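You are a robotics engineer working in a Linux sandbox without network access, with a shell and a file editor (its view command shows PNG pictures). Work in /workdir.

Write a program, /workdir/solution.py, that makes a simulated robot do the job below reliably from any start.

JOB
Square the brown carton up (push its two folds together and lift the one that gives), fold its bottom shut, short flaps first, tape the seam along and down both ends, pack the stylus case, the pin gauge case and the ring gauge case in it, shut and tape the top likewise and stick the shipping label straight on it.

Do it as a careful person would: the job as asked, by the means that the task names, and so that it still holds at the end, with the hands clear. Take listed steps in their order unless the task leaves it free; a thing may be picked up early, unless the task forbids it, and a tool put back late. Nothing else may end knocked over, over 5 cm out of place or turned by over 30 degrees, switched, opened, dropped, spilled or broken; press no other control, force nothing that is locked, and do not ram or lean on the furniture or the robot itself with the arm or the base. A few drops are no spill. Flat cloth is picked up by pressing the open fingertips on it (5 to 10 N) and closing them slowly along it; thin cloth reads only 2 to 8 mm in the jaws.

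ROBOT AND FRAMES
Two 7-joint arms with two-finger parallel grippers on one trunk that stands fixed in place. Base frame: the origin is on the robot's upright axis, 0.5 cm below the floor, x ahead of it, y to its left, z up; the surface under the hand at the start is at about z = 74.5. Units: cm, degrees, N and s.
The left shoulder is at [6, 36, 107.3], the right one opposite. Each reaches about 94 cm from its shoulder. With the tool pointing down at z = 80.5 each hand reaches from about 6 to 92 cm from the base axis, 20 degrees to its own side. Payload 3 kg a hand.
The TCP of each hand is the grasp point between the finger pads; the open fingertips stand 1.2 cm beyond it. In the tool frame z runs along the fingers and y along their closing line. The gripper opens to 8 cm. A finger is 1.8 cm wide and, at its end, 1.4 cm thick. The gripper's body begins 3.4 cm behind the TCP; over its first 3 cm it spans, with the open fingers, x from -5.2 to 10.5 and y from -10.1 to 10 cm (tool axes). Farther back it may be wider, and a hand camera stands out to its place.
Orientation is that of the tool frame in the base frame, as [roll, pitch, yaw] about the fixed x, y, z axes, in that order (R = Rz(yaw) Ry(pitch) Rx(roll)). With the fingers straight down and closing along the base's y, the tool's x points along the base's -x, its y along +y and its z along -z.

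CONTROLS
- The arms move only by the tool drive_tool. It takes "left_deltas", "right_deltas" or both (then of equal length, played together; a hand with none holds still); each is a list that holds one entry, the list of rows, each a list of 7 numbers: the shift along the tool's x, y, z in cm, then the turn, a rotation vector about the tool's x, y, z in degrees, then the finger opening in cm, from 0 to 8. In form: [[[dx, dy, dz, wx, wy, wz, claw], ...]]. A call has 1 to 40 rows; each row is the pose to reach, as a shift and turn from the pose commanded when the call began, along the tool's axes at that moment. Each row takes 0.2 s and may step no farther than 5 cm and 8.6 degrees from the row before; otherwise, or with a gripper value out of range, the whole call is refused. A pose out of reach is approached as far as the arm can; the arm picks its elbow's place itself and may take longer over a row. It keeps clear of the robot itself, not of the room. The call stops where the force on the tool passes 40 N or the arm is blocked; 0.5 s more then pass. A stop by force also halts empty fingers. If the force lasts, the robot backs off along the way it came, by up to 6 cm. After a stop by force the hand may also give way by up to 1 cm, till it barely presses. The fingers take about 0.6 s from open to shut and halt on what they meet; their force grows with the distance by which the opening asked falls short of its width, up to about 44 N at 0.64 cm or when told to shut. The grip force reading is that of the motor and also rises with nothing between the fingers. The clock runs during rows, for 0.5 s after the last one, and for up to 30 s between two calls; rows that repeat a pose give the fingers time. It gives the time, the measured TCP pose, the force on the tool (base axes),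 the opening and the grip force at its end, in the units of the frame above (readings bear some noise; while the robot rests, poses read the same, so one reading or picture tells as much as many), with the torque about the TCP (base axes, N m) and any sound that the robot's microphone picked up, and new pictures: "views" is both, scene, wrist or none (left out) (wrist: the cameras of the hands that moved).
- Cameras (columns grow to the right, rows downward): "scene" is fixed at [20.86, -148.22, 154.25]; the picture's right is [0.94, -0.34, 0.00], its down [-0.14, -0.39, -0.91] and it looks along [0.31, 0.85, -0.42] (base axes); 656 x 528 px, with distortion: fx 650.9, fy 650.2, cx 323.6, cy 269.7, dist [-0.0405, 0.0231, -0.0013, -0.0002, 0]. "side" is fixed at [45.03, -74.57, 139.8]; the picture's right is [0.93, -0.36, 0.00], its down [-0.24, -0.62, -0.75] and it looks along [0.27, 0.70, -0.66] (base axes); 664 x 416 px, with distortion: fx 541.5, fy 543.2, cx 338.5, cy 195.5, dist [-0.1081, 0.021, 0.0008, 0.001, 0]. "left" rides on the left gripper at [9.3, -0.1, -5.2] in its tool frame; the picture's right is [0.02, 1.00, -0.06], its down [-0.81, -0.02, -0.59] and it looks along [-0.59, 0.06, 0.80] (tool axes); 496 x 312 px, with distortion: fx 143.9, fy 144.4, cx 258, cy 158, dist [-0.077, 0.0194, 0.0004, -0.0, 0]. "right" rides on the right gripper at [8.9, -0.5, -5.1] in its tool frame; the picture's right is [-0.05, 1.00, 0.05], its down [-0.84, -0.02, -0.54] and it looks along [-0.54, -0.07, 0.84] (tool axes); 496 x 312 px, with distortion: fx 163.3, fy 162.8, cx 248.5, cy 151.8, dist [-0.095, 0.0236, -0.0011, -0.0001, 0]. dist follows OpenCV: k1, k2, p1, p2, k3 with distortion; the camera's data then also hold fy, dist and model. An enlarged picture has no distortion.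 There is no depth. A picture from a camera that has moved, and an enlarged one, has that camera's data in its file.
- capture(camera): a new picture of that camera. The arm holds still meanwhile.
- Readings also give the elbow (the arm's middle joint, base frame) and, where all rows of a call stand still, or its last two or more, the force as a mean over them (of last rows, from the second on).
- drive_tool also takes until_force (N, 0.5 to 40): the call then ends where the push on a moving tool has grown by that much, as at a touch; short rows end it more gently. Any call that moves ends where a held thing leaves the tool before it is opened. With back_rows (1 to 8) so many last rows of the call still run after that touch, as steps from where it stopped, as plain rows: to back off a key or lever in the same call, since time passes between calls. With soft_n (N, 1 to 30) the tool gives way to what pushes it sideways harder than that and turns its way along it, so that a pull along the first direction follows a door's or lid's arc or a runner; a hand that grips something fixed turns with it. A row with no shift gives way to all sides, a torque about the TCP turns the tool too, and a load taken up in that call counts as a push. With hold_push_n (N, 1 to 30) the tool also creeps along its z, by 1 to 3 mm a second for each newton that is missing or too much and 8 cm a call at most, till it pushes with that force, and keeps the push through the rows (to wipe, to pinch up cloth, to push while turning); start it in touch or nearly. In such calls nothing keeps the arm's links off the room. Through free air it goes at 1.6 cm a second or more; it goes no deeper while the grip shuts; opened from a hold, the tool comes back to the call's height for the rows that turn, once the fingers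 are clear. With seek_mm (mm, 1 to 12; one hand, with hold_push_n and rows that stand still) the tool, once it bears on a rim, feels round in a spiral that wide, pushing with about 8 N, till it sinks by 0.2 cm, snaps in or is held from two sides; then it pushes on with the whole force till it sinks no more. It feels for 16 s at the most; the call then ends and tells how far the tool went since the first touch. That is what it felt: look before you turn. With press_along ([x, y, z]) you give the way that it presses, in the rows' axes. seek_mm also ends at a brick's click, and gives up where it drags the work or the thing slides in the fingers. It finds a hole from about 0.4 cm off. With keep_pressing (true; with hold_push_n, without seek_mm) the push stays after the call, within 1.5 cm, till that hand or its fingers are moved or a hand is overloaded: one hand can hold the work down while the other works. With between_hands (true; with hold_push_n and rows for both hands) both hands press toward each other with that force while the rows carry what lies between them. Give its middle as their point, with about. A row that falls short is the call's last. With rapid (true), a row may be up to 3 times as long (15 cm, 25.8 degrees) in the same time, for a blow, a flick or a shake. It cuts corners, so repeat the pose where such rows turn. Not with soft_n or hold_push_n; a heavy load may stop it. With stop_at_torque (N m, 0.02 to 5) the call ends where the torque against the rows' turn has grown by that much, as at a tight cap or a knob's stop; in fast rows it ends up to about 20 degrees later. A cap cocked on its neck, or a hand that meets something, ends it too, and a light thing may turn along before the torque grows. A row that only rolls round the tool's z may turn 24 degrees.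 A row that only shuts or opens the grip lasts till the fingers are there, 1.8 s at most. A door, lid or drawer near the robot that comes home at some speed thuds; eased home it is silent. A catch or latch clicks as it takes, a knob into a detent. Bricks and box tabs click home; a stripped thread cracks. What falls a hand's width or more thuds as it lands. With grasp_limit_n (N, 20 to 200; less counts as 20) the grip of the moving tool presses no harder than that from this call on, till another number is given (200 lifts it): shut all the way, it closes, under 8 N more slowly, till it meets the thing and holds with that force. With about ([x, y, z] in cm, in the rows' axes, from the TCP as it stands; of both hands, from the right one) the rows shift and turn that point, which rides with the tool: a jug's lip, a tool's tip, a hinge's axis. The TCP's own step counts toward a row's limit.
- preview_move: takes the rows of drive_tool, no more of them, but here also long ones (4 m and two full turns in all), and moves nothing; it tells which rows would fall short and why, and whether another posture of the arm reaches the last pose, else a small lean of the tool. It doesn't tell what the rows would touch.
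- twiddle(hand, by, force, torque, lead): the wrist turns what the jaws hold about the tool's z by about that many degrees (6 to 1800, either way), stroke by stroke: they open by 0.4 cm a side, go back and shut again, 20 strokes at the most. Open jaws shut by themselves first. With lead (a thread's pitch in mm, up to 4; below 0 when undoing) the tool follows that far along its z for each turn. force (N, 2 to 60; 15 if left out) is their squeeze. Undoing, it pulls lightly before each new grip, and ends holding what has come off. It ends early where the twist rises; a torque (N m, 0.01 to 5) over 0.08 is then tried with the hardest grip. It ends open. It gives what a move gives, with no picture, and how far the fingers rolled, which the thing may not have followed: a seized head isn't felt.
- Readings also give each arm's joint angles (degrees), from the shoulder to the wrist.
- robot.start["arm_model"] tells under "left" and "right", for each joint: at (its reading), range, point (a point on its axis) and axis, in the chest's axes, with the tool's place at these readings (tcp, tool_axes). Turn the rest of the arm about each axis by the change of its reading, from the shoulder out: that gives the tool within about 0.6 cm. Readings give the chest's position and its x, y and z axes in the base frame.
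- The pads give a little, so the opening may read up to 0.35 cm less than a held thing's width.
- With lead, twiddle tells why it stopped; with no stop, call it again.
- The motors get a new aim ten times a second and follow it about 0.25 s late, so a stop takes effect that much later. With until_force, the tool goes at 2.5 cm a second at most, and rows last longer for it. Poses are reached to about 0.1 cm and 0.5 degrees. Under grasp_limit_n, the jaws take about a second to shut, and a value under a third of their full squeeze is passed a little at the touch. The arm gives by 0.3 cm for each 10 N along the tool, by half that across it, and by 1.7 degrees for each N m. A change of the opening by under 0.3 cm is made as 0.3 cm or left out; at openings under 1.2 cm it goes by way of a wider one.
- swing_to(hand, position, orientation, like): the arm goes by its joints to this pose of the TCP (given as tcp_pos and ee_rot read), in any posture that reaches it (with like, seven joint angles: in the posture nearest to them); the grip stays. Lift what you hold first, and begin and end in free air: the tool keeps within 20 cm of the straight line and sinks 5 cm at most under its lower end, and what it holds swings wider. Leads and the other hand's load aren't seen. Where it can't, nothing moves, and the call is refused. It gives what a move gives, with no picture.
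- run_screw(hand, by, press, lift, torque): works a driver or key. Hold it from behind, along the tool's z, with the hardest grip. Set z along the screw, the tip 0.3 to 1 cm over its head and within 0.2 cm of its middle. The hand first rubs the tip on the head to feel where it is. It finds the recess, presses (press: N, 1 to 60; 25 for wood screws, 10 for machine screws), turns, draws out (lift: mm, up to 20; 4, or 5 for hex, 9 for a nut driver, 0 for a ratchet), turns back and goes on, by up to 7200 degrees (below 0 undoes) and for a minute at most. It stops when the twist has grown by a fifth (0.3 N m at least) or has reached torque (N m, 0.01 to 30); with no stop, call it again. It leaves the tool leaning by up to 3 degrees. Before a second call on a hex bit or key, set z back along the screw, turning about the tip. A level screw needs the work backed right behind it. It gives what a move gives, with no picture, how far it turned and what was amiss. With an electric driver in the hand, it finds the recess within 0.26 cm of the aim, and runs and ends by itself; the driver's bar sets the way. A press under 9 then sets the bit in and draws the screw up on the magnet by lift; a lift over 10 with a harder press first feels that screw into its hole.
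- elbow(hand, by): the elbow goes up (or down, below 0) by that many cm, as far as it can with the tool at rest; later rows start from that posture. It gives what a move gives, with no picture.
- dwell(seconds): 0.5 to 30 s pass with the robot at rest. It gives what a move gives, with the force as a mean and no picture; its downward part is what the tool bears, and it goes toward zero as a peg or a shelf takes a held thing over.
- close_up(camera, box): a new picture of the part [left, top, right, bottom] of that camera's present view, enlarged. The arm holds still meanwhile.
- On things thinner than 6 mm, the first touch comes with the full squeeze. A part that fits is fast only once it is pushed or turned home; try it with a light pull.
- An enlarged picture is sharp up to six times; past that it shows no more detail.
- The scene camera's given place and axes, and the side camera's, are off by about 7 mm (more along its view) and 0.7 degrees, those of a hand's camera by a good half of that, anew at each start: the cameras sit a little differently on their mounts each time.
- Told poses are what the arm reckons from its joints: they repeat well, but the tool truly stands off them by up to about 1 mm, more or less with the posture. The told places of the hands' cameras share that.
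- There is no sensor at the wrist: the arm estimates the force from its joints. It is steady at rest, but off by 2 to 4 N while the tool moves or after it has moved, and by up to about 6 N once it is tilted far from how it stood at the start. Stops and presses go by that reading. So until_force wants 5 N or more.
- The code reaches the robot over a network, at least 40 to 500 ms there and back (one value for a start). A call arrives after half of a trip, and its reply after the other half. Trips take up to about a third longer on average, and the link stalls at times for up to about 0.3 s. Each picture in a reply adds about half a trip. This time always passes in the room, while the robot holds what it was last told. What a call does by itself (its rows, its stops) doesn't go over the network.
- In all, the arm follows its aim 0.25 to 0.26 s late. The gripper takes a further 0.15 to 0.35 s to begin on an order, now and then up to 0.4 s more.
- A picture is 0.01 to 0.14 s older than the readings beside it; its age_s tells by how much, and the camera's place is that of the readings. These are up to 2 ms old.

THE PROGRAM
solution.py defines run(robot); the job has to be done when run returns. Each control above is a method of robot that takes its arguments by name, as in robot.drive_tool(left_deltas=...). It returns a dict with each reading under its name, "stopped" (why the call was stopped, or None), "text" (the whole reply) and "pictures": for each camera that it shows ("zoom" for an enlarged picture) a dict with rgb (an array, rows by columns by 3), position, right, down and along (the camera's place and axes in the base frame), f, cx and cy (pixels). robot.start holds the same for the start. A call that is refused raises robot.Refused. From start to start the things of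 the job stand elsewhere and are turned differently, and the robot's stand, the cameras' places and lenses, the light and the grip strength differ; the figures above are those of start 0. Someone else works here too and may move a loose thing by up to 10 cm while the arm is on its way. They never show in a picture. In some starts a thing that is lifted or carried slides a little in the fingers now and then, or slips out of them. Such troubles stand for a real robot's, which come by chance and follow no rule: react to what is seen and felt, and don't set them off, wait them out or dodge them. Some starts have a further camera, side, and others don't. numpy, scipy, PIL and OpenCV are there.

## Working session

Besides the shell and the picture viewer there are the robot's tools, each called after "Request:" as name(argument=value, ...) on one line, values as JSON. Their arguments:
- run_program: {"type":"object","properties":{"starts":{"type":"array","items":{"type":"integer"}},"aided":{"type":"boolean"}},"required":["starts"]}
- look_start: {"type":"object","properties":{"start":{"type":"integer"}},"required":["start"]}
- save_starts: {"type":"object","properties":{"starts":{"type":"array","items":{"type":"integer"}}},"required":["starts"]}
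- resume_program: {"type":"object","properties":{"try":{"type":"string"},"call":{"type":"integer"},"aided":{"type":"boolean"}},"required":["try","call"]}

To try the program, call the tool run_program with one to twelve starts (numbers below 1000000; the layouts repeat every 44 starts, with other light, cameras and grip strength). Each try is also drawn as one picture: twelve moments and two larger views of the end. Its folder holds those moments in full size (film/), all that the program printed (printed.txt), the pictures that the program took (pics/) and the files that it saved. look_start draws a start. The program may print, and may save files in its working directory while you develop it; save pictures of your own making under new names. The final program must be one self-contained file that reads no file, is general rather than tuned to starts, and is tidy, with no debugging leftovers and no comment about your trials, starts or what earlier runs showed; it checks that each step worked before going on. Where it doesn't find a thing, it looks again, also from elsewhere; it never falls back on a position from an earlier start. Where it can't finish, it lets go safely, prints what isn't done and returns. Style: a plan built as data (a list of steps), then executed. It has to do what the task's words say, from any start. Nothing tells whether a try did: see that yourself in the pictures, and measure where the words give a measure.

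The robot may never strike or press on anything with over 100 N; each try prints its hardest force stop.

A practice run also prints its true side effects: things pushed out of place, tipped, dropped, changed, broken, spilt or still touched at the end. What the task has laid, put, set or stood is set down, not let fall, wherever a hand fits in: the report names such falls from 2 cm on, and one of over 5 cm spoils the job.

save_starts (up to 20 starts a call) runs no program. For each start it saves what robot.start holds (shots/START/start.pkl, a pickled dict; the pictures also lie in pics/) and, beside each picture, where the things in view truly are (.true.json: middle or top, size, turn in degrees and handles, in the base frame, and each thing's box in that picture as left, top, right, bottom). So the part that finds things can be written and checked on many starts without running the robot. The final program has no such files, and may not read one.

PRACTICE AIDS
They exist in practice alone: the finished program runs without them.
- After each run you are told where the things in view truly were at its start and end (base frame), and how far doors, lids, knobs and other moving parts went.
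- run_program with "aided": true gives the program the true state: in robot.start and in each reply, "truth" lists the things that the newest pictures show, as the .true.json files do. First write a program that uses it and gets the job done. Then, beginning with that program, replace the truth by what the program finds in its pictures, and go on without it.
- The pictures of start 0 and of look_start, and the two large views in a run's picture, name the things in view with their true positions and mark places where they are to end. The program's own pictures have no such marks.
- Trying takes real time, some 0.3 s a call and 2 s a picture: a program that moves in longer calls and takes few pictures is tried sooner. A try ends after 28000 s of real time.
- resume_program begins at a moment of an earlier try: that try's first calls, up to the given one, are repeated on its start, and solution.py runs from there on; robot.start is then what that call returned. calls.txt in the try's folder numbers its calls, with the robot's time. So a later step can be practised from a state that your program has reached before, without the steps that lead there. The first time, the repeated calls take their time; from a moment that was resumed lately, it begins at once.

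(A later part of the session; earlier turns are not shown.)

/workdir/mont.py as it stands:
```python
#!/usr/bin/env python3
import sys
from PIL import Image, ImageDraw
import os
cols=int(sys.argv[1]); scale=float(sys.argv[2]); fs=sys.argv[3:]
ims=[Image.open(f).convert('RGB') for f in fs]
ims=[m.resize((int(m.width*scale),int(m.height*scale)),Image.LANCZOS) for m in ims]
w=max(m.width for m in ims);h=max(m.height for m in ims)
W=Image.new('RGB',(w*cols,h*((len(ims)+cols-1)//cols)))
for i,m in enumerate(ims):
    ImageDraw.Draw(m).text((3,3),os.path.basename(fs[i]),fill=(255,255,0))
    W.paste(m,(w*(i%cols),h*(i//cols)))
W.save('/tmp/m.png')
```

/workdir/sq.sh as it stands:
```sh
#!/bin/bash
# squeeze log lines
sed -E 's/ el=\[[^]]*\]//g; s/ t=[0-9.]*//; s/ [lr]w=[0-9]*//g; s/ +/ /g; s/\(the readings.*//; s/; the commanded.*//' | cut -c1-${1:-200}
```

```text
truly, parts that move: brown carton back bottom flap turns from 90 (shut) to 0 (open) degrees: 0 at the start, 0 to 90.3 on the way, 90 at the end; brown carton right bottom flap turns from 90 (shut) to 0 (open) degrees: -0 at the start, -2.9 to 109.3 on the way, 89.7 at the end; brown carton left bottom flap turns from 90 (shut) to 0 (open) degrees: 0 at the start, 0 to 107.5 on the way, 89.7 at the end; brown carton front bottom flap turns from 90 (shut) to 0 (open) degrees: 0 at the start, 0 to 90.3 on the way, 90 at the end; brown carton back wall turns from 90 (shut) to 0 (open) degrees: 178 at the start, 45 to 178 on the way, 90.3 at the end; brown carton right wall turns from 90 (shut) to 0 (open) degrees: 2 at the start, 2 to 135 on the way, 89.7 at the end; brown carton left wall turns from 90 (shut) to 0 (open) degrees: 2 at the start, 2 to 135 on the way, 89.7 at the end; brown carton back top flap turns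 from 90 (shut) to 0 (open) degrees: 0 at the start, -140.1 to 90.3 on the way, 90.2 at the end
Could not tape the bottom: a pose is out of reach.
Could not tape the bottom: a pose is out of reach.

start 9: the program ran to its end; ended at 958 s after 407 calls; force stops 3, the hardest at 56 N; side effects: none; picture: runs/117_start9/film.png
truly, at the start (base frame, cm): brown carton middle [70.6, -15.0, 73.7], turned -104.0 degrees; stylus case middle [81.6, 4.7, 74.8], turned 2.0 degrees; brown carton inside top [66.2, -13.9, 81.4], turned -104.0 degrees; pin gauge case middle [68.9, 0.8, 75.0], turned -4.0 degrees; ring gauge case middle [67.9, 16.6, 75.1], turned -130.0 degrees; shipping label middle [83.6, 21.0, 81.1], turned -98.0 degrees; brown carton back bottom flap middle [58.4, -27.4, 74.7], turned to 0.0 degrees (shut 90.0, open 0.0); brown carton back wall middle [67.1, -29.5, 74.7], turned to 178.0 degrees (shut 90.0, open 0.0); brown carton right bottom flap middle [58.1, -30.4, 74.0], turned to -0.0 degrees (shut 90.0, open 0.0); brown carton right wall middle [66.4, -32.5, 74.0], turned to 2.0 degrees (shut 90.0, open 0.0); brown carton front bottom flap middle [62.0, -12.9, 73.7], turned to 0.0 degrees (shut 90.0, open 0.0); brown carton left bottom flap middle [63.1, -10.0, 74.4], turned to 0.0 degrees (shut 90.0, open 0.0); brown carton back top flap middle [75.8, -31.7, 74.7], turned to 0.0 degrees (shut 90.0, open 0.0); yellow lead plug middle [60.0, 48.2, 74.3], turned -157.0 degrees; brown carton left wall middle [71.4, -12.1, 74.4], turned to 2.0 degrees (shut 90.0, open 0.0); label feeder middle [86.2, 20.6, 77.3], turned -98.0 degrees
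truly, at the end (base frame, cm): brown carton middle [60.5, -14.6, 78.9], turned -171.0 degrees; stylus case middle [65.0, -7.6, 75.6], turned 101.0 degrees; brown carton inside top [59.2, -7.1, 74.4], turned -171.0 degrees; pin gauge case middle [53.6, -8.4, 75.8], turned 101.0 degrees; ring gauge case middle [60.4, -10.6, 75.7], turned -80.0 degrees; shipping label middle [83.6, 21.0, 81.1], turned -98.0 degrees; brown carton back top flap middle [58.2, -1.2, 87.4], turned to 27.2 degrees (shut 90.0, open 0.0); brown carton front top flap middle [60.2, -12.8, 87.3], turned to 28.8 degrees (shut 90.0, open 0.0); brown carton right top flap middle [52.4, -8.2, 84.0], turned to 84.1 degrees (shut 90.0, open 0.0); brown carton back wall middle [58.0, 0.5, 78.9], turned to 90.2 degrees (shut 90.0, open 0.0); red tape gun middle [65.8, -32.6, 78.5], turned 68.0 degrees; brown carton right wall middle [48.7, -8.8, 78.9], turned to 89.8 degrees (shut 90.0, open 0.0)
truly, parts that move: brown carton back bottom flap turns from 90 (shut) to 0 (open) degrees: 0 at the start, -0.8 to 90.3 on the way, 90 at the end; brown carton back wall turns from 90 (shut) to 0 (open) degrees: 178 at the start, 45.1 to 178 on the way, 90.2 at the end; brown carton right bottom flap turns from 90 (shut) to 0 (open) degrees: -0 at the start, -4.8 to 108 on the way, 89.7 at the end; brown carton right wall turns from 90 (shut) to 0 (open) degrees: 2 at the start, 2 to 134.9 on the way, 89.8 at the end; brown carton front bottom flap turns from 90 (shut) to 0 (open) degrees: 0 at the start, -0.8 to 90.3 on the way, 90 at the end; brown carton left bottom flap turns from 90 (shut) to 0 (open) degrees: 0 at the start, 0 to 107.7 on the way, 89.7 at the end; brown carton back top flap turns from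 90 (shut) to 0 (open) degrees: 0 at the start, -138 to 85.8 on the way, 27.2 at the end; brown carton left wall turns from 90 (shut) to 0 (open) degrees: 2 at the start, 2 to 134.9 on the way, 89.8 at the end
Could not tape the top: stopped in row 6 (right hand): the held thing left the tool; the commanded pose is now the measured one.
Could not tape the top: stopped in row 26 (right hand): the force on the tool passed its limit at 56 N (the readings are from after the stop); the commanded pose is now the measured one.
solution.py:1242: UserWarning: Gimbal lock detected. Setting third angle to zero since it is not possible to uniquely determine all angles.
  self.travel({hand: goals[hand]})
Could not step back: swing_to was refused: it found no way there; nothing moved.
Could not tape the top: stopped in row 25 (right hand): the held thing left the tool; the commanded pose is now the measured one.
Could not tape the top: stopped in row 22 (right hand): the held thing left the tool; the commanded pose is now the measured one.
Not done: tape the top; put the tape gun back; peel the label off the feeder; stick the label on; press the label down; take the hands clear.

start 10: the program ran to its end; ended at 1150 s after 487 calls; force stops 3, the hardest at 40 N; side effects: none; picture: runs/117_start10/film.png
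truly, at the start (base frame, cm): stylus case middle [90.0, -12.6, 74.8], turned 179.0 degrees; brown carton inside top [51.9, -15.5, 81.0], turned 177.0 degrees; pin gauge case middle [58.6, 3.2, 75.0], turned 123.0 degrees; ring gauge case middle [67.1, -3.4, 75.1], turned 67.0 degrees; shipping label middle [82.1, 12.3, 81.0], turned -114.0 degrees; brown carton left top flap middle [53.0, -28.0, 74.3], turned to 0.0 degrees (shut 90.0, open 0.0); red tape gun middle [54.7, -46.3, 76.4], turned 46.0 degrees; brown carton front top flap middle [51.3, -28.3, 73.7], turned to 0.0 degrees (shut 90.0, open 0.0); brown carton left wall middle [53.3, -19.9, 74.3], turned to 2.0 degrees (shut 90.0, open 0.0); carton leaflet middle [86.3, -38.7, 86.8], turned -102.0 degrees; brown carton left bottom flap middle [53.7, -11.7, 74.3], turned to 0.0 degrees (shut 90.0, open 0.0); brown carton front bottom flap middle [52.1, -11.3, 73.7], turned to 0.0 degrees (shut 90.0, open 0.0); brown carton back top flap middle [37.1, -27.7, 74.6], turned to 0.0 degrees (shut 90.0, open 0.0); label feeder middle [84.5, 11.2, 77.3], turned -114.0 degrees; brown carton back wall middle [37.5, -19.2, 74.6], turned to 178.0 degrees (shut 90.0, open 0.0); brown carton back bottom flap middle [37.9, -10.6, 74.6], turned to 0.0 degrees (shut 90.0, open 0.0)
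truly, at the end (base frame, cm): brown carton middle [59.6, -14.9, 78.6], turned -170.0 degrees; stylus case middle [64.3, -6.9, 75.5], turned 96.0 degrees; brown carton inside top [58.3, -7.7, 74.3], turned -170.0 degrees; pin gauge case middle [52.4, -6.3, 75.7], turned -93.0 degrees; ring gauge case middle [59.4, -7.0, 75.7], turned 100.0 degrees; shipping label middle [59.2, -10.1, 83.7], turned -79.0 degrees; red tape gun middle [54.8, -46.3, 76.4], turned 47.0 degrees; brown carton back top flap middle [57.6, -4.1, 83.5], turned to 90.3 degrees (shut 90.0, open 0.0); brown carton right top flap middle [53.1, -8.6, 83.1], turned to 89.9 degrees (shut 90.0, open 0.0); brown carton front top flap middle [59.0, -11.3, 83.5], turned to 90.3 degrees (shut 90.0, open 0.0); brown carton back wall middle [56.9, -0.5, 78.6], turned to 90.4 degrees (shut 90.0, open 0.0); brown carton right wall middle [49.5, -9.3, 78.6], turned to 89.6 degrees (shut 90.0, open 0.0)
truly, parts that move: brown carton left top flap turns from 90 (shut) to 0 (open) degrees: 0 at the start, -138 to 108.8 on the way, 89.9 at the end; brown carton front top flap turns from 90 (shut) to 0 (open) degrees: 0 at the start, -138.1 to 90.3 on the way, 90.3 at the end; brown carton left wall turns from 90 (shut) to 0 (open) degrees: 2 at the start, 2 to 134.4 on the way, 89.6 at the end; brown carton left bottom flap turns from 90 (shut) to 0 (open) degrees: 0 at the start, 0 to 106.4 on the way, 89.7 at the end; brown carton front bottom flap turns from 90 (shut) to 0 (open) degrees: 0 at the start, 0 to 90.3 on the way, 90 at the end; brown carton back top flap turns from 90 (shut) to 0 (open) degrees: 0 at the start, -140.1 to 90.3 on the way, 90.3 at the end; brown carton back wall turns from 90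 (shut) to 0 (open) degrees: 178 at the start, 45.6 to 178 on the way, 90.4 at the end; brown carton back bottom flap turns from 90 (shut) to 0 (open) degrees: 0 at the start, -0.1 to 90.3 on the way, 90 at the end
Could not clear room for the work: stopped in row 4 (right hand): the force on the tool passed its limit at 40 N (the readings are from after the stop); the commanded pose is now the measured one.
Could not clear room for the work: stopped in row 4 (right hand): the force on the tool passed its limit at 40 N (the readings are from after the stop); the commanded pose is now the measured one.
Could not fold the long top flaps: a pose is out of reach.

start 11: the program ran to its end; ended at 1170 s after 479 calls; force stops 1, the hardest at 40 N; side effects: none; picture: runs/117_start11/film.png
truly, at the start (base frame, cm): stylus case middle [42.8, 11.6, 75.3], turned -16.0 degrees; brown carton inside top [66.9, -11.0, 81.5], turned 167.0 degrees; pin gauge case middle [62.7, 3.7, 75.5], turned 55.0 degrees; ring gauge case middle [57.4, 16.2, 75.6], turned -8.0 degrees; shipping label middle [79.1, 20.4, 81.6], turned -67.0 degrees; label feeder middle [81.5, 21.4, 77.8], turned -67.0 degrees; brown carton back top flap middle [50.3, -19.7, 75.1], turned to 0.0 degrees (shut 90.0, open 0.0); brown carton right top flap middle [48.4, -18.8, 74.5], turned to -0.0 degrees (shut 90.0, open 0.0); brown carton back wall middle [52.2, -11.7, 75.1], turned to 178.0 degrees (shut 90.0, open 0.0); brown carton right wall middle [50.2, -11.2, 74.5], turned to 2.0 degrees (shut 90.0, open 0.0); brown carton back bottom flap middle [54.1, -3.7, 75.1], turned to 0.0 degrees (shut 90.0, open 0.0); brown carton front top flap middle [64.0, -23.0, 74.2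], turned to 0.0 degrees (shut 90.0, open 0.0); brown carton left top flap middle [66.1, -23.0, 74.9], turned to 0.0 degrees (shut 90.0, open 0.0); brown carton right bottom flap middle [52.0, -3.6, 74.5], turned to -0.0 degrees (shut 90.0, open 0.0); brown carton left wall middle [67.9, -15.4, 74.9], turned to 2.0 degrees (shut 90.0, open 0.0); yellow lead plug middle [57.4, 44.5, 74.7], turned 152.0 degrees
truly, at the end (base frame, cm): brown carton middle [59.7, -17.1, 78.9], turned -170.0 degrees; stylus case middle [63.7, -7.6, 76.1], turned 92.0 degrees; brown carton inside top [58.4, -10.0, 74.8], turned -170.0 degrees; pin gauge case middle [53.7, -11.3, 76.2], turned -75.0 degrees; ring gauge case middle [58.3, -6.2, 76.2], turned 96.0 degrees; shipping label middle [58.8, -12.3, 83.7], turned -81.0 degrees; brown carton back top flap middle [57.8, -6.4, 83.5], turned to 90.3 degrees (shut 90.0, open 0.0); brown carton right top flap middle [52.8, -11.0, 83.1], turned to 90.0 degrees (shut 90.0, open 0.0); brown carton front top flap middle [59.1, -13.6, 83.5], turned to 90.3 degrees (shut 90.0, open 0.0); brown carton back wall middle [57.1, -2.9, 78.9], turned to 90.2 degrees (shut 90.0, open 0.0); brown carton right wall middle [49.3, -11.6, 78.9], turned to 89.8 degrees (shut 90.0, open 0.0)
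truly, parts that move: brown carton back top flap turns from 90 (shut) to 0 (open) degrees: 0 at the start, -140.6 to 90.4 on the way, 90.3 at the end; brown carton right top flap turns from 90 (shut) to 0 (open) degrees: -0 at the start, -140.1 to 110 on the way, 90 at the end; brown carton back wall turns from 90 (shut) to 0 (open) degrees: 178 at the start, 45.4 to 178 on the way, 90.2 at the end; brown carton right wall turns from 90 (shut) to 0 (open) degrees: 2 at the start, 2 to 134.6 on the way, 89.8 at the end; brown carton back bottom flap turns from 90 (shut) to 0 (open) degrees: 0 at the start, 0 to 90.3 on the way, 90 at the end; brown carton front top flap turns from 90 (shut) to 0 (open) degrees: 0 at the start, -138.1 to 90.4 on the way, 90.3 at the end; brown carton left top flap turns from 90 (shut) to 0 (open) degrees: 0 at the start, -139.3 to 108.9 on the way, 90 at the end; brown carton right bottom flap turns from 90 (shut) to 0 (open) degrees: -0 at the start, -3.2 to 110 on the way, 89.7 at the end
Could not tape the top: the tape has not run from end to end.

start 12: the program ran to its end; ended at 1169 s after 445 calls; force stops 0; side effects: none; picture: runs/117_start12/film.png
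truly, at the start (base frame, cm): stylus case middle [65.9, -2.5, 74.4], turned 18.0 degrees; brown carton inside top [62.0, -23.7, 80.4], turned 166.0 degrees; pin gauge case middle [69.3, 20.4, 74.6], turned 74.0 degrees; ring gauge case middle [47.6, -0.4, 74.7], turned -20.0 degrees; shipping label middle [83.6, 8.4, 80.5], turned -95.0 degrees; brown carton back top flap middle [45.3, -33.0, 74.1], turned to 0.0 degrees (shut 90.0, open 0.0); brown carton right top flap middle [42.2, -31.8, 73.4], turned to -0.0 degrees (shut 90.0, open 0.0); brown carton back wall middle [47.3, -24.7, 74.1], turned to 178.0 degrees (shut 90.0, open 0.0); brown carton right wall middle [44.1, -23.9, 73.4], turned to 2.0 degrees (shut 90.0, open 0.0); brown carton front top flap middle [59.0, -36.3, 73.2], turned to 0.0 degrees (shut 90.0, open 0.0); brown carton left top flap middle [62.3, -36.7, 73.8], turned to 0.0 degrees (shut 90.0, open 0.0); red tape gun middle [57.3, -54.5, 75.9], turned 30.0 degrees; brown carton back bottom flap middle [49.3, -16.4, 74.1], turned to 0.0 degrees (shut 90.0, open 0.0); brown carton left wall middle [64.2, -28.7, 73.8], turned to 2.0 degrees (shut 90.0, open 0.0); brown carton right bottom flap middle [46.0, -16.0, 73.4], turned to -0.0 degrees (shut 90.0, open 0.0); label feeder middle [86.2, 8.1, 76.8], turned -95.0 degrees
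truly, at the end (base frame, cm): brown carton middle [58.2, -14.9, 78.1], turned -179.0 degrees; stylus case middle [63.3, -7.7, 75.1], turned 91.0 degrees; brown carton inside top [58.0, -7.7, 73.8], turned -179.0 degrees; pin gauge case middle [52.7, -6.3, 75.3], turned -92.0 degrees; ring gauge case middle [58.6, -7.8, 75.0], turned 1.0 degrees; shipping label middle [56.7, -10.0, 83.3], turned -89.0 degrees; brown carton back top flap middle [57.9, -4.1, 83.1], turned to 90.2 degrees (shut 90.0, open 0.0); brown carton right top flap middle [51.1, -7.9, 82.7], turned to 90.0 degrees (shut 90.0, open 0.0); brown carton front top flap middle [58.1, -11.3, 83.1], turned to 90.3 degrees (shut 90.0, open 0.0); brown carton back wall middle [57.8, -0.5, 78.1], turned to 90.3 degrees (shut 90.0, open 0.0)
truly, parts that move: brown carton back top flap turns from 90 (shut) to 0 (open) degrees: 0 at the start, -138.5 to 90.3 on the way, 90.2 at the end; brown carton right top flap turns from 90 (shut) to 0 (open) degrees: -0 at the start, -139.7 to 109.3 on the way, 90 at the end; brown carton back wall turns from 90 (shut) to 0 (open) degrees: 178 at the start, 49.2 to 178 on the way, 90.3 at the end; brown carton right wall turns from 90 (shut) to 0 (open) degrees: 2 at the start, 2 to 130.8 on the way, 89.7 at the end; brown carton front top flap turns from 90 (shut) to 0 (open) degrees: 0 at the start, -136.4 to 90.4 on the way, 90.3 at the end; brown carton left top flap turns from 90 (shut) to 0 (open) degrees: 0 at the start, -139.9 to 108.9 on the way, 90 at the end; brown carton back bottom flap turns from 90 (shut) to 0 (open) degrees: 0 at the start, 0 to 90.3 on the way, 90 at the end; brown carton left wall turns from 90 (shut) to 0 (open) degrees: 2 at the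 start, 2 to 130.8 on the way, 89.7 at the end
Could not raise the top flaps: a pose is out of reach.
```

```bash
cd /workdir; for d in runs/117_*; do echo "$d: $(grep '^==' $d/log.txt | tail -1)"; cut -c1-170 $d/printed.txt | head -8; done
```

```text
runs/117_start1: == end (call 447)
Could not tape the bottom: the tape has not run from end to end.
runs/117_start10: == end (call 487)
Could not clear room for the work: stopped in row 4 (right hand): the force on the tool passed its limit at 40 N (the readings are from after the stop); the commanded pos
Could not clear room for the work: stopped in row 4 (right hand): the force on the tool passed its limit at 40 N (the readings are from after the stop); the commanded pos
Could not fold the long top flaps: a pose is out of reach.
runs/117_start11: == end (call 479)
Could not tape the top: the tape has not run from end to end.
runs/117_start12: == end (call 445)
Could not raise the top flaps: a pose is out of reach.
runs/117_start3: == end (call 232)
Could not turn the carton over: stopped in row 7 (left hand): the held thing left the tool; the commanded pose is now the measured one.
Could not turn the carton over: a pose is out of reach.
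Could not step back: a pose is out of reach.
Could not turn the carton over: a pose is out of reach.
Could not step back: a pose is out of reach.
Could not turn the carton over: a pose is out of reach.
Could not step back: a pose is out of reach.
Not done: turn the carton over; spread the top flaps; pack the stylus case; pack the pin gauge case; pack the ring gauge case; raise the top flaps; fold the short top fla
runs/117_start4: == end (call 298)
Could not clear room for the work: stopped in row 4 (left hand): the force on the tool passed its limit at 121 N (the readings are from after the stop); the commanded pos
Could not clear room for the work: stopped in row 4 (left hand): the force on the tool passed its limit at 126 N (the readings are from after the stop); the commanded pos
Could not step back: stopped in row 1 (left hand): the force on the tool passed its limit at 40 N (the readings are from after the stop); the commanded pose is now the me
Could not clear room for the work: stopped in row 4 (left hand): the force on the tool passed its limit at 106 N (the readings are from after the stop); the commanded pos
Could not clear room for the work: stopped in row 4 (left hand): the force on the tool passed its limit at 98 N (the readings are from after the stop); the commanded pose
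Could not pack the stylus case: stopped in row 4 (left hand): the force on the tool passed its limit at 111 N (the readings are from after the stop); the commanded pose i
Could not pack the stylus case: stopped in row 4 (left hand): the force on the tool passed its limit at 102 N (the readings are from after the stop); the commanded pose i
Could not step back: the carton does not stand as it should.
runs/117_start5: == end (call 430)
Could not clear room for the work: stopped in row 4 (left hand): the held thing left the tool; the commanded pose is now the measured one.
runs/117_start6: == end (call 427)
runs/117_start8: == end (call 492)
Could not tape the bottom: a pose is out of reach.
Could not tape the bottom: a pose is out of reach.
runs/117_start9: == end (call 407)
Could not tape the top: stopped in row 6 (right hand): the held thing left the tool; the commanded pose is now the measured one.
Could not tape the top: stopped in row 26 (right hand): the force on the tool passed its limit at 56 N (the readings are from after the stop); the commanded pose is now t
solution.py:1242: UserWarning: Gimbal lock detected. Setting third angle to zero since it is not possible to uniquely determine all angles.
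  self.travel({hand: goals[hand]})
Could not step back: swing_to was refused: it found no way there; nothing moved.
Could not tape the top: stopped in row 25 (right hand): the held thing left the tool; the commanded pose is now the measured one.
Could not tape the top: stopped in row 22 (right hand): the held thing left the tool; the commanded pose is now the measured one.
Not done: tape the top; put the tape gun back; peel the label off the feeder; stick the label on; press the label down; take the hands clear.
```

```bash
cd /workdir
sed -n '/== 1 survey/,/!!/p' runs/117_start4/log.txt | ./sq.sh 200 | tail -24; grep -m2 '^!!' runs/117_start4/log.txt | cut -c150-400; ls runs/117_start4 | grep fit_0[2-5]
```

```text
#33 l:[40 8.7 84.2] e=0.15 F=[-0 0 -1] g=8.0 r:[ 42.3 -35 113.1] e=0.15 F=[ 0 -1 -1] g=0.0 
 pin gauge case 0.76 41.67 9.28 -0.53 73.05 0.97 0.00 
 pin gauge case 1.00 41.86 9.31 -0.79 73.05 0.99 0.00 
#36 l:[40.2 9.2 79.2] e=0.10 F=[-0 -0 -1] g=7.0 
#37 l:[40.2 9.2 75.2] e=0.14 F=[-0 -0 0] g=7.0 
#38 l:[40.2 9.2 75.2] e=0.11 F=[ 0 -0 -0] g=4.5 
#39 l:[40.2 9.2 75.2] e=0.11 F=[-0 0 -0] g=4.5 
#40 l:[40.2 9.2 81.2] e=0.09 F=[-1 0 -3] g=4.5 
#41 l:[46.3 40 78.2] e=0.12 F=[-1 0 -2] g=4.5 
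#42 l:[46.3 39.9 75.2] e=0.22 F=[-1 0 -2] g=4.5 TOUCH
#43 l:[46.3 39.9 75.2] e=0.00 F=[-1 -0 -1] g=7.5 
#44 l:[46.2 39.9 81.2] e=0.11 F=[-1 -0 -1] g=7.5 
#45 l:[64.3 14.8 86.5] e=0.19 F=[1 3 0] g=8.0 
#46 l:[65.4 13.5 83.3] e=0.13 F=[1 3 0] g=8.0 
 stylus case 0.56 71.65 25.78 187.46 73.05 1.05 1.00 
 stylus case 0.61 71.65 25.84 187.02 73.05 1.06 1.00 
#49 l:[71.6 25.9 88.7] e=0.05 F=[-2 -1 -1] g=8.0 
 stylus case 0.61 73.65 24.23 7.18 73.05 0.99 1.00 
 stylus case 0.86 73.56 24.21 6.90 73.05 0.96 1.00 
#52 l:[73.5 24.1 88.3] e=0.12 F=[-1 0 -2] g=8.0 
 stylus case 0.64 72.85 24.89 6.50 73.05 1.04 1.00 
 stylus case 0.87 73.06 24.96 6.50 73.05 1.07 1.00 
#55 l:[73.2 24.9 81.7] e=2.42 F=[-3 4 2] g=0.0 stopped in row 4 (left hand): the force on the tool passed its limit at 121 N 
!! Jolt('stopped in row 4 (left hand): the force on the tool passed its limit at 121 N 
now the measured one') ['clear_bench:1623', 'set_aside:1496', 'take:1393', 'free_up:1451']
now the measured one') ['clear_bench:1623', 'set_aside:1496', 'take:1393', 'free_up:1451']
fit_020_carton.jpg
fit_022_carton.jpg
fit_029_stylus.jpg
fit_030_stylus.jpg
fit_031_stylus.jpg
fit_032_stylus.jpg
fit_034_pin.jpg
fit_035_pin.jpg
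fit_047_stylus.jpg
fit_048_stylus.jpg
fit_050_stylus.jpg
fit_051_stylus.jpg
fit_053_stylus.jpg
fit_054_stylus.jpg
```

```bash
cd /workdir && sed -n '/== 1 survey/,/== 2/p' runs/117_start4/log.txt | grep -v '^#'; cd runs/117_start4; ../../mont.py 3 .8 fit_029* fit_047* fit_048* fit_050* fit_051* fit_054*
```

```text
== 1 survey the bench (call 22)
   tape gun 0.57 64.38 -45.73 32.74 73.05 0.95 0.00 
   label feeder 0.49 71.08 29.84 4.41 73.05 1.00 0.00 
   pin gauge case 0.58 41.70 8.83 -1.97 73.05 0.88 0.00 
   stylus case rival 0.92 70.18 15.76 18.58 73.05 0.99 0.00 
   stylus case rival 0.44 49.93 -83.09 170.81 73.05 1.01 0.00 
   stylus case 1.37 70.18 15.76 18.58 73.05 0.99 0.00 
   ring gauge case 0.60 56.75 27.36 32.85 73.05 0.99 0.00 
== 2 clear room for the work (call 32)
```

View /tmp/m.png

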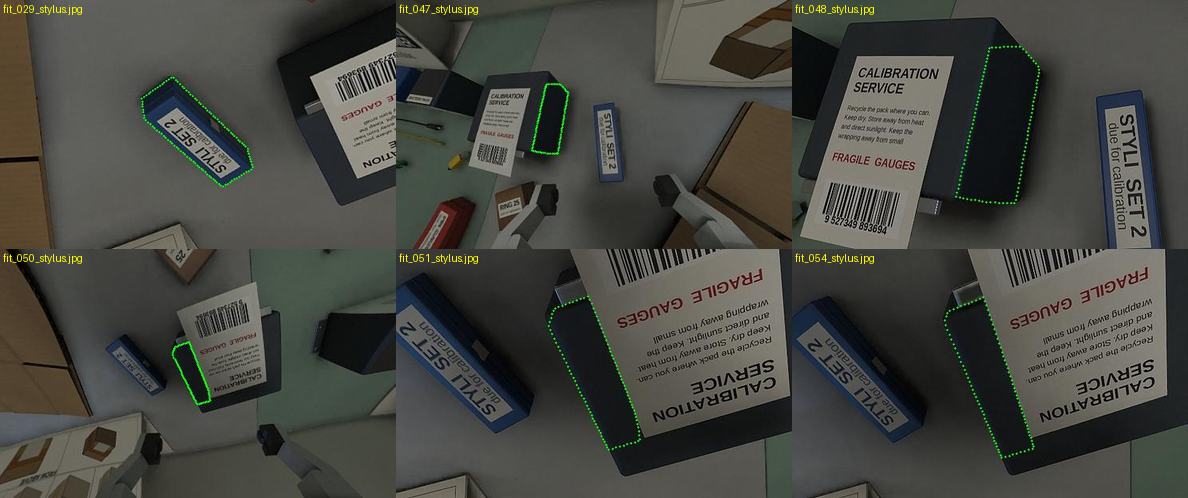

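```bash
cd /workdir && for s in 1 11; do echo "## $s"; grep -m1 -B28 '^!!' runs/117_start$s/log.txt | grep -E ' r:|grasp' | ./sq.sh 100; done; echo "## 8"; grep -E "spot" runs/117_start8/log.txt | tail -n +5 | head -3; grep -B2 '^!!' runs/117_start8/log.txt | cut -c1-290; for s in 10 12; do echo "## $s"; grep -B2 '^!!' runs/117_start$s/log.txt | sed -E 's/ t=[0-9.]+//; s/\(the readings.*one//' | cut -c1-330; done
```

```text
## 1
#147 r:[ 75.5 -2.3 103.5] e=0.11 F=[ 0 1 -3] g=2.2 
#148 r:[ 75 -2.4 103.5] e=0.15 F=[-0 1 -1] g=2.2 
#149 r:[ 74.8 -2.5 103.5] e=0.10 F=[ 2 2 -1] g=2.2 
#150 r:[ 74.4 -2.6 103.5] e=0.14 F=[ 4 4 -2] g=2.2 heard: rip
#151 r:[ 74 -2.6 107.5] e=0.17 F=[ 4 2 -4] g=2.2 
#152 r:[ 68.2 -4 109.8] e=0.06 F=[ 0 -0 -1] g=2.2 
#153 r:[ 68.1 -4 109.7] e=0.10 F=[-2 -0 2] g=2.2 heard: snap, rip
#154 r:[ 68.2 -4 109.7] e=0.24 F=[-1 -1 9] g=2.2 
#155 r:[ 67 -4.3 109.7] e=0.27 F=[-0 0 8] g=2.2 heard: rip
#161 r:[ 51.5 -8 109.6] e=0.21 F=[1 2 6] g=2.2 heard: rip, rip, rip, rip
#162 r:[ 34.9 -11.8 102 ] e=0.10 F=[-1 2 -4] g=2.2 q=[-26 -27 37 168 102 91 -26] 
#163 r:[ 33.9 -12 100 ] e=0.09 F=[ 1 -0 -0] g=2.2 q=[-26 -24 38 170 103 91 -35] 
#164 r:[ 34.2 -12 100 ] e=0.12 F=[-2 -2 0] g=2.2 q=[-26 -23 38 170 103 90 -35] 
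#165 r:[ 34.5 -11.9 100 ] e=0.16 F=[-5 1 0] g=2.2 q=[-26 -22 38 169 103 90 -34] 
#166 r:[ 34.7 -11.8 100 ] e=0.24 F=[-6 -1 -0] g=2.3 q=[-26 -21 38 168 103 89 -34] 
#167 r:[ 35 -11.8 96.6] e=0.22 F=[-8 1 -2] g=2.3 
#168 r:[ 43.2 -9.8 102.9] e=0.11 F=[-4 -1 -2] g=2.4 heard: snap
#169 r:[ 39.1 -10.7 111.2] e=0.11 F=[-1 0 -2] g=2.2 
#170 r:[ 66.7 -16.7 117.7] e=0.10 F=[-0 0 -2] g=2.2 
## 11
#368 r:[73 -7 97] e=0.19 F=[ 1 0 -2] g=2.2 
#369 r:[72.6 -7.1 97 ] e=0.18 F=[ 1 0 -2] g=2.2 heard: rip
#370 r:[ 72.3 -7.1 101.2] e=0.21 F=[ 4 0 -5] g=2.2 
#371 r:[ 65.6 -8.5 103.3] e=0.18 F=[-0 -1 -4] g=2.2 
#372 r:[ 65.6 -8.5 103.2] e=0.21 F=[-1 -1 -3] g=2.2 
#373 r:[ 65.5 -8.5 103.2] e=0.37 F=[-1 -2 3] g=2.2 heard: snap, rip
#374 r:[ 65.6 -8.5 103.2] e=0.20 F=[-2 -2 8] g=2.2 
#375 r:[ 64.5 -8.8 103.2] e=0.54 F=[ 2 1 13] g=2.2 heard: rip
#381 r:[ 50.3 -11.6 103.2] e=0.54 F=[ 2 0 14] g=2.2 heard: rip, rip, rip, rip
#382 r:[ 33.5 -14.8 95.4] e=0.13 F=[-0 -2 -4] g=2.2 
#383 r:[ 32.5 -15 93.5] e=0.14 F=[ 0 -0 -3] g=2.2 
#384 r:[ 32.9 -14.9 93.5] e=0.13 F=[-1 -1 -4] g=2.2 
#385 r:[ 33.2 -14.8 93.5] e=0.17 F=[-2 -1 -4] g=2.2 heard: rip
#386 r:[ 33.3 -14.8 89.8] e=0.26 F=[-5 -0 -2] g=2.2 heard: rip, snap, rip, snap, rip
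#387 r:[ 41.5 -13.3 96.1] e=0.22 F=[-6 -2 -4] g=2.2 heard: snap, rip, snap
#388 r:[ 37.8 -14 104.5] e=0.12 F=[-1 -1 -3] g=2.2 
#389 r:[ 64.3 -21.1 118.4] e=0.26 F=[-0 -0 -4] g=2.2 
## 8
   spot 0.09 60.01 -10.06 12.86 
   spot 1.70 56.00 -8.00 144.00 
   spot 0.27 55.82 -8.25 143.66 
#179 t=368.4 r:[ 66.7 -7.8 110.6] e=0.54 F=[-1 -1 5] g=2.2  
#180 t=369.2 r:[ 66.7 -7.8 110.6] e=1.25 F=[-1 -2 5] g=2.2  right hand out of reach, approached as far as the arm can: row 1 (row 1: the arm would meet the other arm; short by 0.4 cm and 0.0 degrees)
!! OutOfReach('a pose is out of reach') ['tape_seam:1787', 'roll:1775', 'move:211', 'follow:219']
--
#218 t=443.1 r:[ 66.9 -7.9 110.6] e=0.34 F=[-1 0 4] g=2.2  
#219 t=443.9 r:[ 66.9 -7.9 110.6] e=1.41 F=[-1 0 4] g=2.2  right hand out of reach, approached as far as the arm can: row 1 (row 1: the arm would meet the other arm; short by 0.4 cm and 0.0 degrees)
!! OutOfReach('a pose is out of reach') ['tape_seam:1787', 'roll:1775', 'move:211', 'follow:219']
## 10
   stylus case 0.92 90.18 -12.70 -3.14 73.49 1.00 0.00 
#72 r:[ 85.8 -13 82.8] e=3.67 F=[ 0 -0 0] g=1.4  stopped in row 4 (right hand): the force on the tool passed its limit at 40 N 
!! Jolt('stopped in row 4 (right hand): the force on the tool passed its limit at 40 N ') ['clear_bench:1623', 'set_aside:1496', 'take:1393', 'free_up:1451']
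--
   stylus case 0.89 90.18 -12.72 -3.37 73.49 1.00 0.00 
#83 r:[ 86 -12.8 81.8] e=2.59 F=[ 1 1 -0] g=0.6  stopped in row 4 (right hand): the force on the tool passed its limit at 40 N 
!! Jolt('stopped in row 4 (right hand): the force on the tool passed its limit at 40 N ') ['clear_bench:1623', 'set_aside:1496', 'take:1393', 'free_up:1451']
--
#378 r:[ 40.6 -36.8 113.5] e=0.21 F=[-0 -1 2] g=0.0  
#379 l:[58.6 -8.9 85.8] e=1.50 F=[ 2 -0 6] g=8.0 q=[ 164 -61 -119 116 22 -7 90]  left hand out of reach, approached as far as the arm can: row 14 (row 14: joint 1 at its end (1 is at the shoulder); short by 0.3 cm and 2.0 degrees)
!! OutOfReach('a pose is out of reach') ['fold_longs:1735', 'move:211', 'follow:219', 'drive:2025']
## 12
#285 l:[42.3 14.6 83 ] e=0.06 F=[-0 -1 -1] g=5.1 q=[ 163 -17 -133 162 16 -15 -38] r:[ 69.6 -15.4 82.9] e=0.02 F=[-0 -0 1] g=5.0  
#286 l:[44.4 12.4 86.4] e=7.33 F=[ 1 0 -2] g=5.1 q=[ 163 -33 -120 126 128 -33 -149] r:[ 67.3 -12.8 86.7] e=6.95 F=[ 2 -2 -1] g=5.0  left hand out of reach, approached as far as the arm can: row 9 (row 9: joint 1, 6 at its end (1 is at the shoulder); short by 0.5 cm and 2.0 degrees)
!! OutOfReach('a pose is out of reach') ['gather_top:1875', 'bend_top:1840', 'move:211', 'follow:219']
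```

```bash
cd /workdir; grep -E "grasp" runs/117_start{1,8,11}/log.txt | cut -c10-70; grep -B12 '^#379' runs/117_start10/log.txt | ./sq.sh 170; echo; grep -B9 '^#285' runs/117_start12/log.txt | ./sq.sh 170; grep -c swing runs/117_*/log.txt | tr '\n' ' ' | sed 's/runs.117_start//g; s/.log.txt//g'; ls runs/117_start10/pics | grep -A2 scene.png | grep zoom.png
```

```text
start1/log.txt:   grasp 0.65 5.25 2.64 16.48 
start1/log.txt:   grasp 0.61 5.29 2.55 16.54 
start1/log.txt:   grasp 0.67 5.40 2.82 17.71 
start8/log.txt:   grasp 0.69 4.99 2.37 8.45 
start8/log.txt:   grasp 0.73 4.85 2.33 8.52 
start8/log.txt:   grasp 0.68 5.09 2.54 7.68 
start8/log.txt:   grasp 0.68 5.17 2.44 9.04 
start11/log.txt:   grasp 0.66 5.25 2.39 8.36 
start11/log.txt:   grasp 0.62 5.49 2.51 8.18 
start11/log.txt:   grasp 0.58 5.56 2.60 8.17 
#366 r:[ 60.2 -16.8 91.6] e=0.43 F=[-4 -5 15] g=8.0 
#367 l:[57.8 -5.8 84.1] e=0.29 F=[1 2 5] g=5.2 
#368 l:[57.8 -5.8 83.8] e=0.30 F=[2 2 5] g=5.2 
#369 r:[ 59.1 -11.5 90.1] e=0.18 F=[-1 -2 7] g=8.0 
#370 l:[57.8 -5.7 94.7] e=0.20 F=[ 0 0 -1] g=5.2 
#371 l:[ 40.2 19.4 113.5] e=0.21 F=[1 1 0] g=0.0 
#372 r:[58.4 -8.2 84.7] e=0.31 F=[-3 -1 10] g=8.0 
#374 r:[ 58.8 -10.4 89.4] e=0.09 F=[-1 -3 4] g=8.0 
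#375 l:[56.7 -0.6 93.3] e=0.06 F=[ 0 -0 6] g=8.0 
#376 l:[57.8 -5.8 90.2] e=0.27 F=[1 2 8] g=8.0 
#377 r:[ 59.2 -11.8 92.7] e=0.16 F=[-0 -3 4] g=8.0 
#378 r:[ 40.6 -36.8 113.5] e=0.21 F=[-0 -1 2] g=0.0 
#379 l:[58.6 -8.9 85.8] e=1.50 F=[ 2 -0 6] g=8.0 q=[ 164 -61 -119 116 22 -7 90] left hand out of reach, approached as far as the arm can: row 14 (row 14: joint 1 at its e

 berth -0.12 0.00 0.00 1.00 3.53 
#276 l:[54.8 1 80.1] e=0.31 F=[ 2 1 -1] g=6.5 
#277 l:[54.7 1.1 86.8] e=0.05 F=[-0 0 -0] g=6.5 
#278 l:[ 38.1 27.6 113.1] e=0.16 F=[ 1 0 -1] g=0.0 r:[ 38 -28.3 113 ] e=0.08 F=[ 2 1 -0] g=0.0 
 carton 0.76 55.97 -0.33 132.27 73.00 90.00 -84.93 -84.48 
== 14 raise the top flaps (call 280)
#281 l:[68.5 11 83.4] e=0.17 F=[-0 -0 -1] g=5.1 r:[ 43.4 -11.7 83.3] e=0.04 F=[0 1 2] g=5.0 
#282 l:[61.1 4.3 89.5] e=0.08 F=[ 3 0 -1] g=5.1 r:[50.8 -5.1 89.4] e=0.10 F=[-1 -2 3] g=5.0 
#284 l:[63.8 6.6 90 ] e=0.15 F=[-0 0 -3] g=5.1 r:[48.1 -7.4 89.9] e=0.06 F=[ 0 -1 0] g=5.0 
#285 l:[42.3 14.6 83 ] e=0.06 F=[-0 -1 -1] g=5.1 q=[ 163 -17 -133 162 16 -15 -38] r:[ 69.6 -15.4 82.9] e=0.02 F=[-0 -0 1] g=5.0 
1:3 10:2 11:4 12:4 3:6 4:1 5:2 6:1 8:1 9:0 088_zoom.png
```

```bash
cd /workdir && sed -n '/^#6[89]/,/== 3/p' runs/117_start10/log.txt | ./sq.sh 120 | grep -v carton | head -32; ./mont.py 3 .65 runs/117_start10/pics/088_zoom.png runs/117_start10/fit_070*.jpg runs/117_start10/pics/087_scene.png
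```

```text
#68 l:[66.9 40.5 82 ] e=0.10 F=[-0 1 -0] g=8.0 
#69 r:[ 84 -13.5 87.1] e=0.18 F=[ 1 -1 -1] g=8.0 l:[ 38 18.6 113.6] e=0.09 F=[0 2 1] g=0.0 
 stylus case 0.64 89.92 -12.68 -2.51 73.49 0.95 0.00 
 stylus case 0.92 90.18 -12.70 -3.14 73.49 1.00 0.00 
#72 r:[ 85.8 -13 82.8] e=3.67 F=[ 0 -0 0] g=1.4 stopped in row 4 (right hand): the force on the tool passed its limit at
!! Jolt('stopped in row 4 (right hand): the force on the tool passed its limit at 40 N 
#75 l:[ 38 18.6 113.6] e=0.08 F=[0 1 2] g=3.0 r:[ 85.8 -13 82.8] e=0.05 F=[ 1 -0 -1] g=3.0 
#76 l:[ 37.3 19 118.4] e=0.07 F=[-1 1 0] g=3.0 r:[ 83.9 -13.6 87 ] e=0.10 F=[ 0 0 -1] g=3.0 
#77 l:[ 37.9 8.6 113.5] e=0.09 F=[1 1 2] g=0.0 r:[ 38.2 -47.6 113.6] e=0.31 F=[0 0 1] g=0.0 
== 2 clear room for the work (call 79)
#80 r:[ 84 -13.5 87.2] e=0.10 F=[ 1 -1 1] g=8.0 l:[ 38 18.6 113.6] e=0.08 F=[1 1 0] g=0.0 
 stylus case 0.64 89.94 -12.77 -4.06 73.49 0.96 0.00 
 stylus case 0.89 90.18 -12.72 -3.37 73.49 1.00 0.00 
#83 r:[ 86 -12.8 81.8] e=2.59 F=[ 1 1 -0] g=0.6 stopped in row 4 (right hand): the force on the tool passed its limit at
!! Jolt('stopped in row 4 (right hand): the force on the tool passed its limit at 40 N 
#85 l:[ 38 18.6 113.6] e=0.08 F=[-0 2 2] g=3.0 r:[ 86 -12.8 81.8] e=0.06 F=[ 1 -0 -1] g=3.0 
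#86 l:[ 37.2 19 118.4] e=0.10 F=[-2 1 0] g=3.0 r:[ 84.3 -13.4 86.1] e=0.13 F=[ 1 -1 -0] g=3.0 
#87 l:[ 38 8.4 113.6] e=0.09 F=[-0 2 0] g=0.0 r:[ 38.1 -47.7 113.4] e=0.21 F=[ 0 -1 1] g=0.0 
== 2 clear room for the work (call 89)
#90 r:[ 84 -13.5 87.3] e=0.09 F=[ 0 0 -1] g=8.0 l:[ 38 18.6 113.6] e=0.08 F=[ 0 -0 1] g=0.0 
 stylus case 0.64 89.93 -12.70 -3.64 73.49 0.96 0.00 
 stylus case 0.90 90.17 -12.73 -3.49 73.49 1.00 0.00 
#93 r:[ 87 -12.6 79.3] e=0.14 F=[ 2 0 -0] g=0.0 
#94 r:[ 87 -12.6 77.6] e=1.18 F=[ 1 -0 0] g=0.0 TOUCH
#95 r:[ 87.1 -12.6 77.6] e=0.24 F=[ 1 -1 2] g=0.0 
#96 r:[78.9 -9.1 77.6] e=0.23 F=[ 2 -1 3] g=0.0 
#97 r:[78.9 -9.1 77.6] e=0.23 F=[ 2 -1 4] g=0.0 
#98 r:[78.8 -9 81.4] e=0.09 F=[ 0 0 -1] g=0.0 
#99 r:[79 -9 84.5] e=0.12 F=[1 0 0] g=8.0 l:[ 37.9 23.1 113.6] e=0.12 F=[-2 -3 2] g=0.0 
 stylus case 0.61 81.42 -8.79 1.35 73.49 0.95 0.00 
 stylus case 1.00 81.69 -8.96 -1.13 73.49 0.98 0.00 
#102 r:[78.7 -9 79.5] e=0.09 F=[-0 -0 0] g=6.2 
```

View /tmp/m.png

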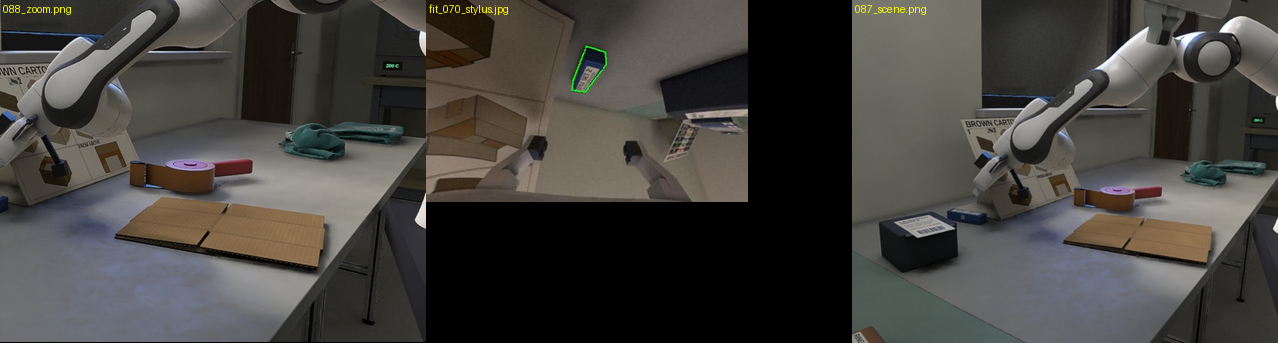

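```bash
cd /workdir; sed -n '/== 9 turn/,$p' runs/117_start3/log.txt | ./sq.sh 190 | head -22; echo; sed -n '/== 17 tape/,$p' runs/117_start9/log.txt | ./sq.sh 150 | head -34
```

```text
== 9 turn the carton over (call 198)
#199 l:[71.3 3.9 84.2] e=0.17 F=[ 1 3 -0] g=3.0 r:[ 50.4 -20.7 84 ] e=0.21 F=[-0 -0 0] g=3.0 
#200 l:[69.3 0.8 84.2] e=0.30 F=[ 4 4 -1] g=3.0 r:[ 52.4 -17.6 84.1] e=0.28 F=[-3 -2 2] g=3.0 q=[ 119 -66 -114 153 6 -28 -87] 
#201 l:[69.4 0.8 84.3] e=0.50 F=[ 6 6 -1] g=3.0 r:[ 52.4 -17.5 84.1] e=0.37 F=[-6 -4 1] g=3.0 q=[ 119 -66 -114 153 6 -28 -87] 
#202 l:[69.5 0.9 84.3] e=0.91 F=[10 9 1] g=3.0 r:[ 52.4 -17.6 84 ] e=0.60 F=[-8 -6 2] g=2.3 q=[ 119 -66 -114 153 6 -27 -87] 
#203 l:[61.6 4 93.3] e=0.74 F=[ 2 12 -2] g=3.0 r:[ 61.1 -20.8 93.3] e=0.62 F=[ -1 -10 0] g=3.1 
#204 l:[61.5 4 93 ] e=2.51 F=[ 0 2 -2] g=3.0 r:[ 61.1 -20.9 93.1] e=2.51 F=[ 1 -1 1] g=3.0 stopped in row 7 (left hand): the held thing left the tool
!! Failed('stopped in row 7 (left hand): the held thing left the tool
#207 l:[61.5 4 93 ] e=0.02 F=[ 0 2 -2] g=3.0 r:[ 61 -20.8 93.2] e=0.05 F=[ 1 -1 1] g=3.0 
#208 l:[62 6.8 95.6] e=0.06 F=[ 2 -0 -1] g=3.0 r:[ 61.8 -23.7 94.9] e=0.08 F=[ 0 2 -1] g=3.0 heard: thud
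#209 l:[ 42.9 19.6 114.2] e=0.07 F=[ 0 1 -0] g=0.0 r:[ 42.8 -36.4 114.2] e=0.10 F=[ 1 -2 1] g=0.0 
 carton 0.85 73.17 -8.01 -18.15 74.25 89.67 90.00 88.79 
== 9 turn the carton over (call 211)
#212 l:[66.6 7.7 98.4] e=27.82 F=[2 2 0] g=3.0 r:[ 58.2 -13.5 97.1] e=13.07 F=[-1 1 1] g=3.0 left hand out of reach, approached as far as the arm can: row 19 (row 19: the arm is stretched; s
#213 l:[66.5 7.6 98.4] e=27.89 F=[ 4 3 -1] g=3.0 left hand out of reach, approached as far as the arm can: row 8 (row 8: the arm is stretched; short by 2.5 cm and 0.0 degrees)
#214 swing left [-31. 82. 94. 72. -28. 111. -97.]
#215 l:[66.6 7.6 98.4] e=27.84 F=[3 3 0] g=3.0 left hand out of reach, approached as far as the arm can: row 4 (row 4: the arm is stretched; short by 2.4 cm and 0.0 degrees)
!! OutOfReach('a pose is out of reach') ['turn_over:1820', 'travel:1242', 'travel:1245', 'move:211']
#217 l:[66.6 7.6 98.4] e=0.01 F=[4 3 0] g=3.0 r:[ 58.1 -13.6 97.1] e=0.03 F=[ 1 0 -1] g=3.0 
#218 l:[66.6 7.7 98.7] e=4.24 F=[3 3 0] g=3.0 r:[ 57.7 -13.8 97.8] e=3.62 F=[ 1 -1 -1] g=3.0 left hand out of reach, approached as far as the arm can: row 1 (row 1: the arm is stretched; sho
== 9 turn the carton over (call 218)
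#219 l:[66.6 7.7 98.3] e=27.80 F=[ 3 2 -0] g=3.0 r:[ 58.1 -13.6 97.1] e=13.08 F=[-0 -0 1] g=3.0 left hand out of reach, approached as far as the arm can: row 8 (row 8: the arm is stretched; 

== 17 tape the top (call 339)
#340 r:[ 75 -49 91.1] e=0.05 F=[-1 -0 -0] g=8.0 
 tape gun 0.76 70.75 -48.47 351.53 73.55 1.01 0.00 
 tape gun 0.80 70.86 -48.54 351.72 73.55 1.02 0.00 
#343 r:[ 75.3 -49 80.1] e=0.15 F=[-1 -2 1] g=5.9 
#344 r:[ 75.8 -49.2 76.1] e=0.12 F=[ 1 -0 1] g=5.9 
#345 r:[ 75.8 -49.1 76.1] e=0.14 F=[0 0 0] g=2.2 
#346 r:[ 75.8 -49.2 76.1] e=0.13 F=[ 0 -0 0] g=2.2 
#347 r:[ 75.5 -49.1 82.1] e=0.15 F=[-1 1 -5] g=2.2 
#348 r:[ 67.6 -49.1 90.1] e=0.10 F=[-2 -0 -0] g=1.2 heard: thud | stopped in row 6 (right hand): the held thing left the tool
!! Failed('stopped in row 6 (right hand): the held thing left the tool
#351 l:[ 41.8 18.6 113.7] e=0.17 F=[-1 -1 0] g=3.0 r:[ 67.6 -49.1 90.1] e=0.01 F=[-1 -0 -1] g=0.0 
#352 l:[ 41.2 19 118.6] e=0.19 F=[-1 -1 -1] g=3.0 r:[ 67.2 -49.1 95.1] e=0.08 F=[-1 -0 -1] g=0.0 
#353 r:[ 75.6 -49.2 79 ] e=0.11 F=[ 0 -1 -1] g=0.0 l:[ 41.8 18.8 113.6] e=0.16 F=[-2 0 -1] g=0.0 
#354 r:[ 75.6 -49.1 76.6] e=0.58 F=[-1 0 -1] g=0.0 TOUCH
#355 r:[ 75.6 -49.1 76.6] e=0.04 F=[-1 0 -0] g=3.0 
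#356 r:[ 74.8 -49 82.6] e=0.06 F=[0 0 0] g=3.0 
#357 r:[ 41.6 -37.3 113.4] e=0.27 F=[-0 -1 0] g=0.0 
 carton 0.83 59.75 -9.13 11.89 73.55 89.99 85.00 30.23 
== 17 tape the top (call 359)
#360 r:[ 75 -49.1 91.2] e=0.14 F=[-1 -1 0] g=8.0 
 tape gun 0.52 63.41 -56.78 362.83 73.55 0.99 1.00 
 tape gun 0.64 63.58 -56.79 362.47 73.55 0.98 1.00 
#363 r:[ 59.2 -57 95.4] e=0.15 F=[-0 0 1] g=8.0 
 tape gun 0.65 62.50 -57.27 365.89 73.55 0.94 1.00 
 tape gun 0.77 62.78 -57.19 365.62 73.55 0.94 1.00 
#366 r:[ 58.5 -57.6 76.4] e=0.05 F=[-1 -0 0] g=6.0 
#367 r:[ 58.5 -57.6 76.4] e=0.06 F=[-1 -0 -0] g=2.2 
#368 r:[ 58.5 -57.6 76.4] e=0.06 F=[-1 -0 -0] g=2.2 
#369 r:[ 58.3 -57.7 107.4] e=0.22 F=[-1 -1 -4] g=2.2 
#370 r:[ 72.4 -48.6 121.3] e=0.24 F=[-2 -0 -4] g=2.2 
#371 r:[ 78 -49.2 105.5] e=0.16 F=[ 1 -0 -5] g=2.2 
#372 r:[ 78.1 -49.1 103.2] e=2.68 F=[-1 0 -2] g=2.2 TOUCH
#373 r:[ 54.2 -45 91.6] e=16.10 F=[-0 -2 4] g=4.8 stopped in row 26 (right hand): the force on the tool passed its limit at 56 N 
```

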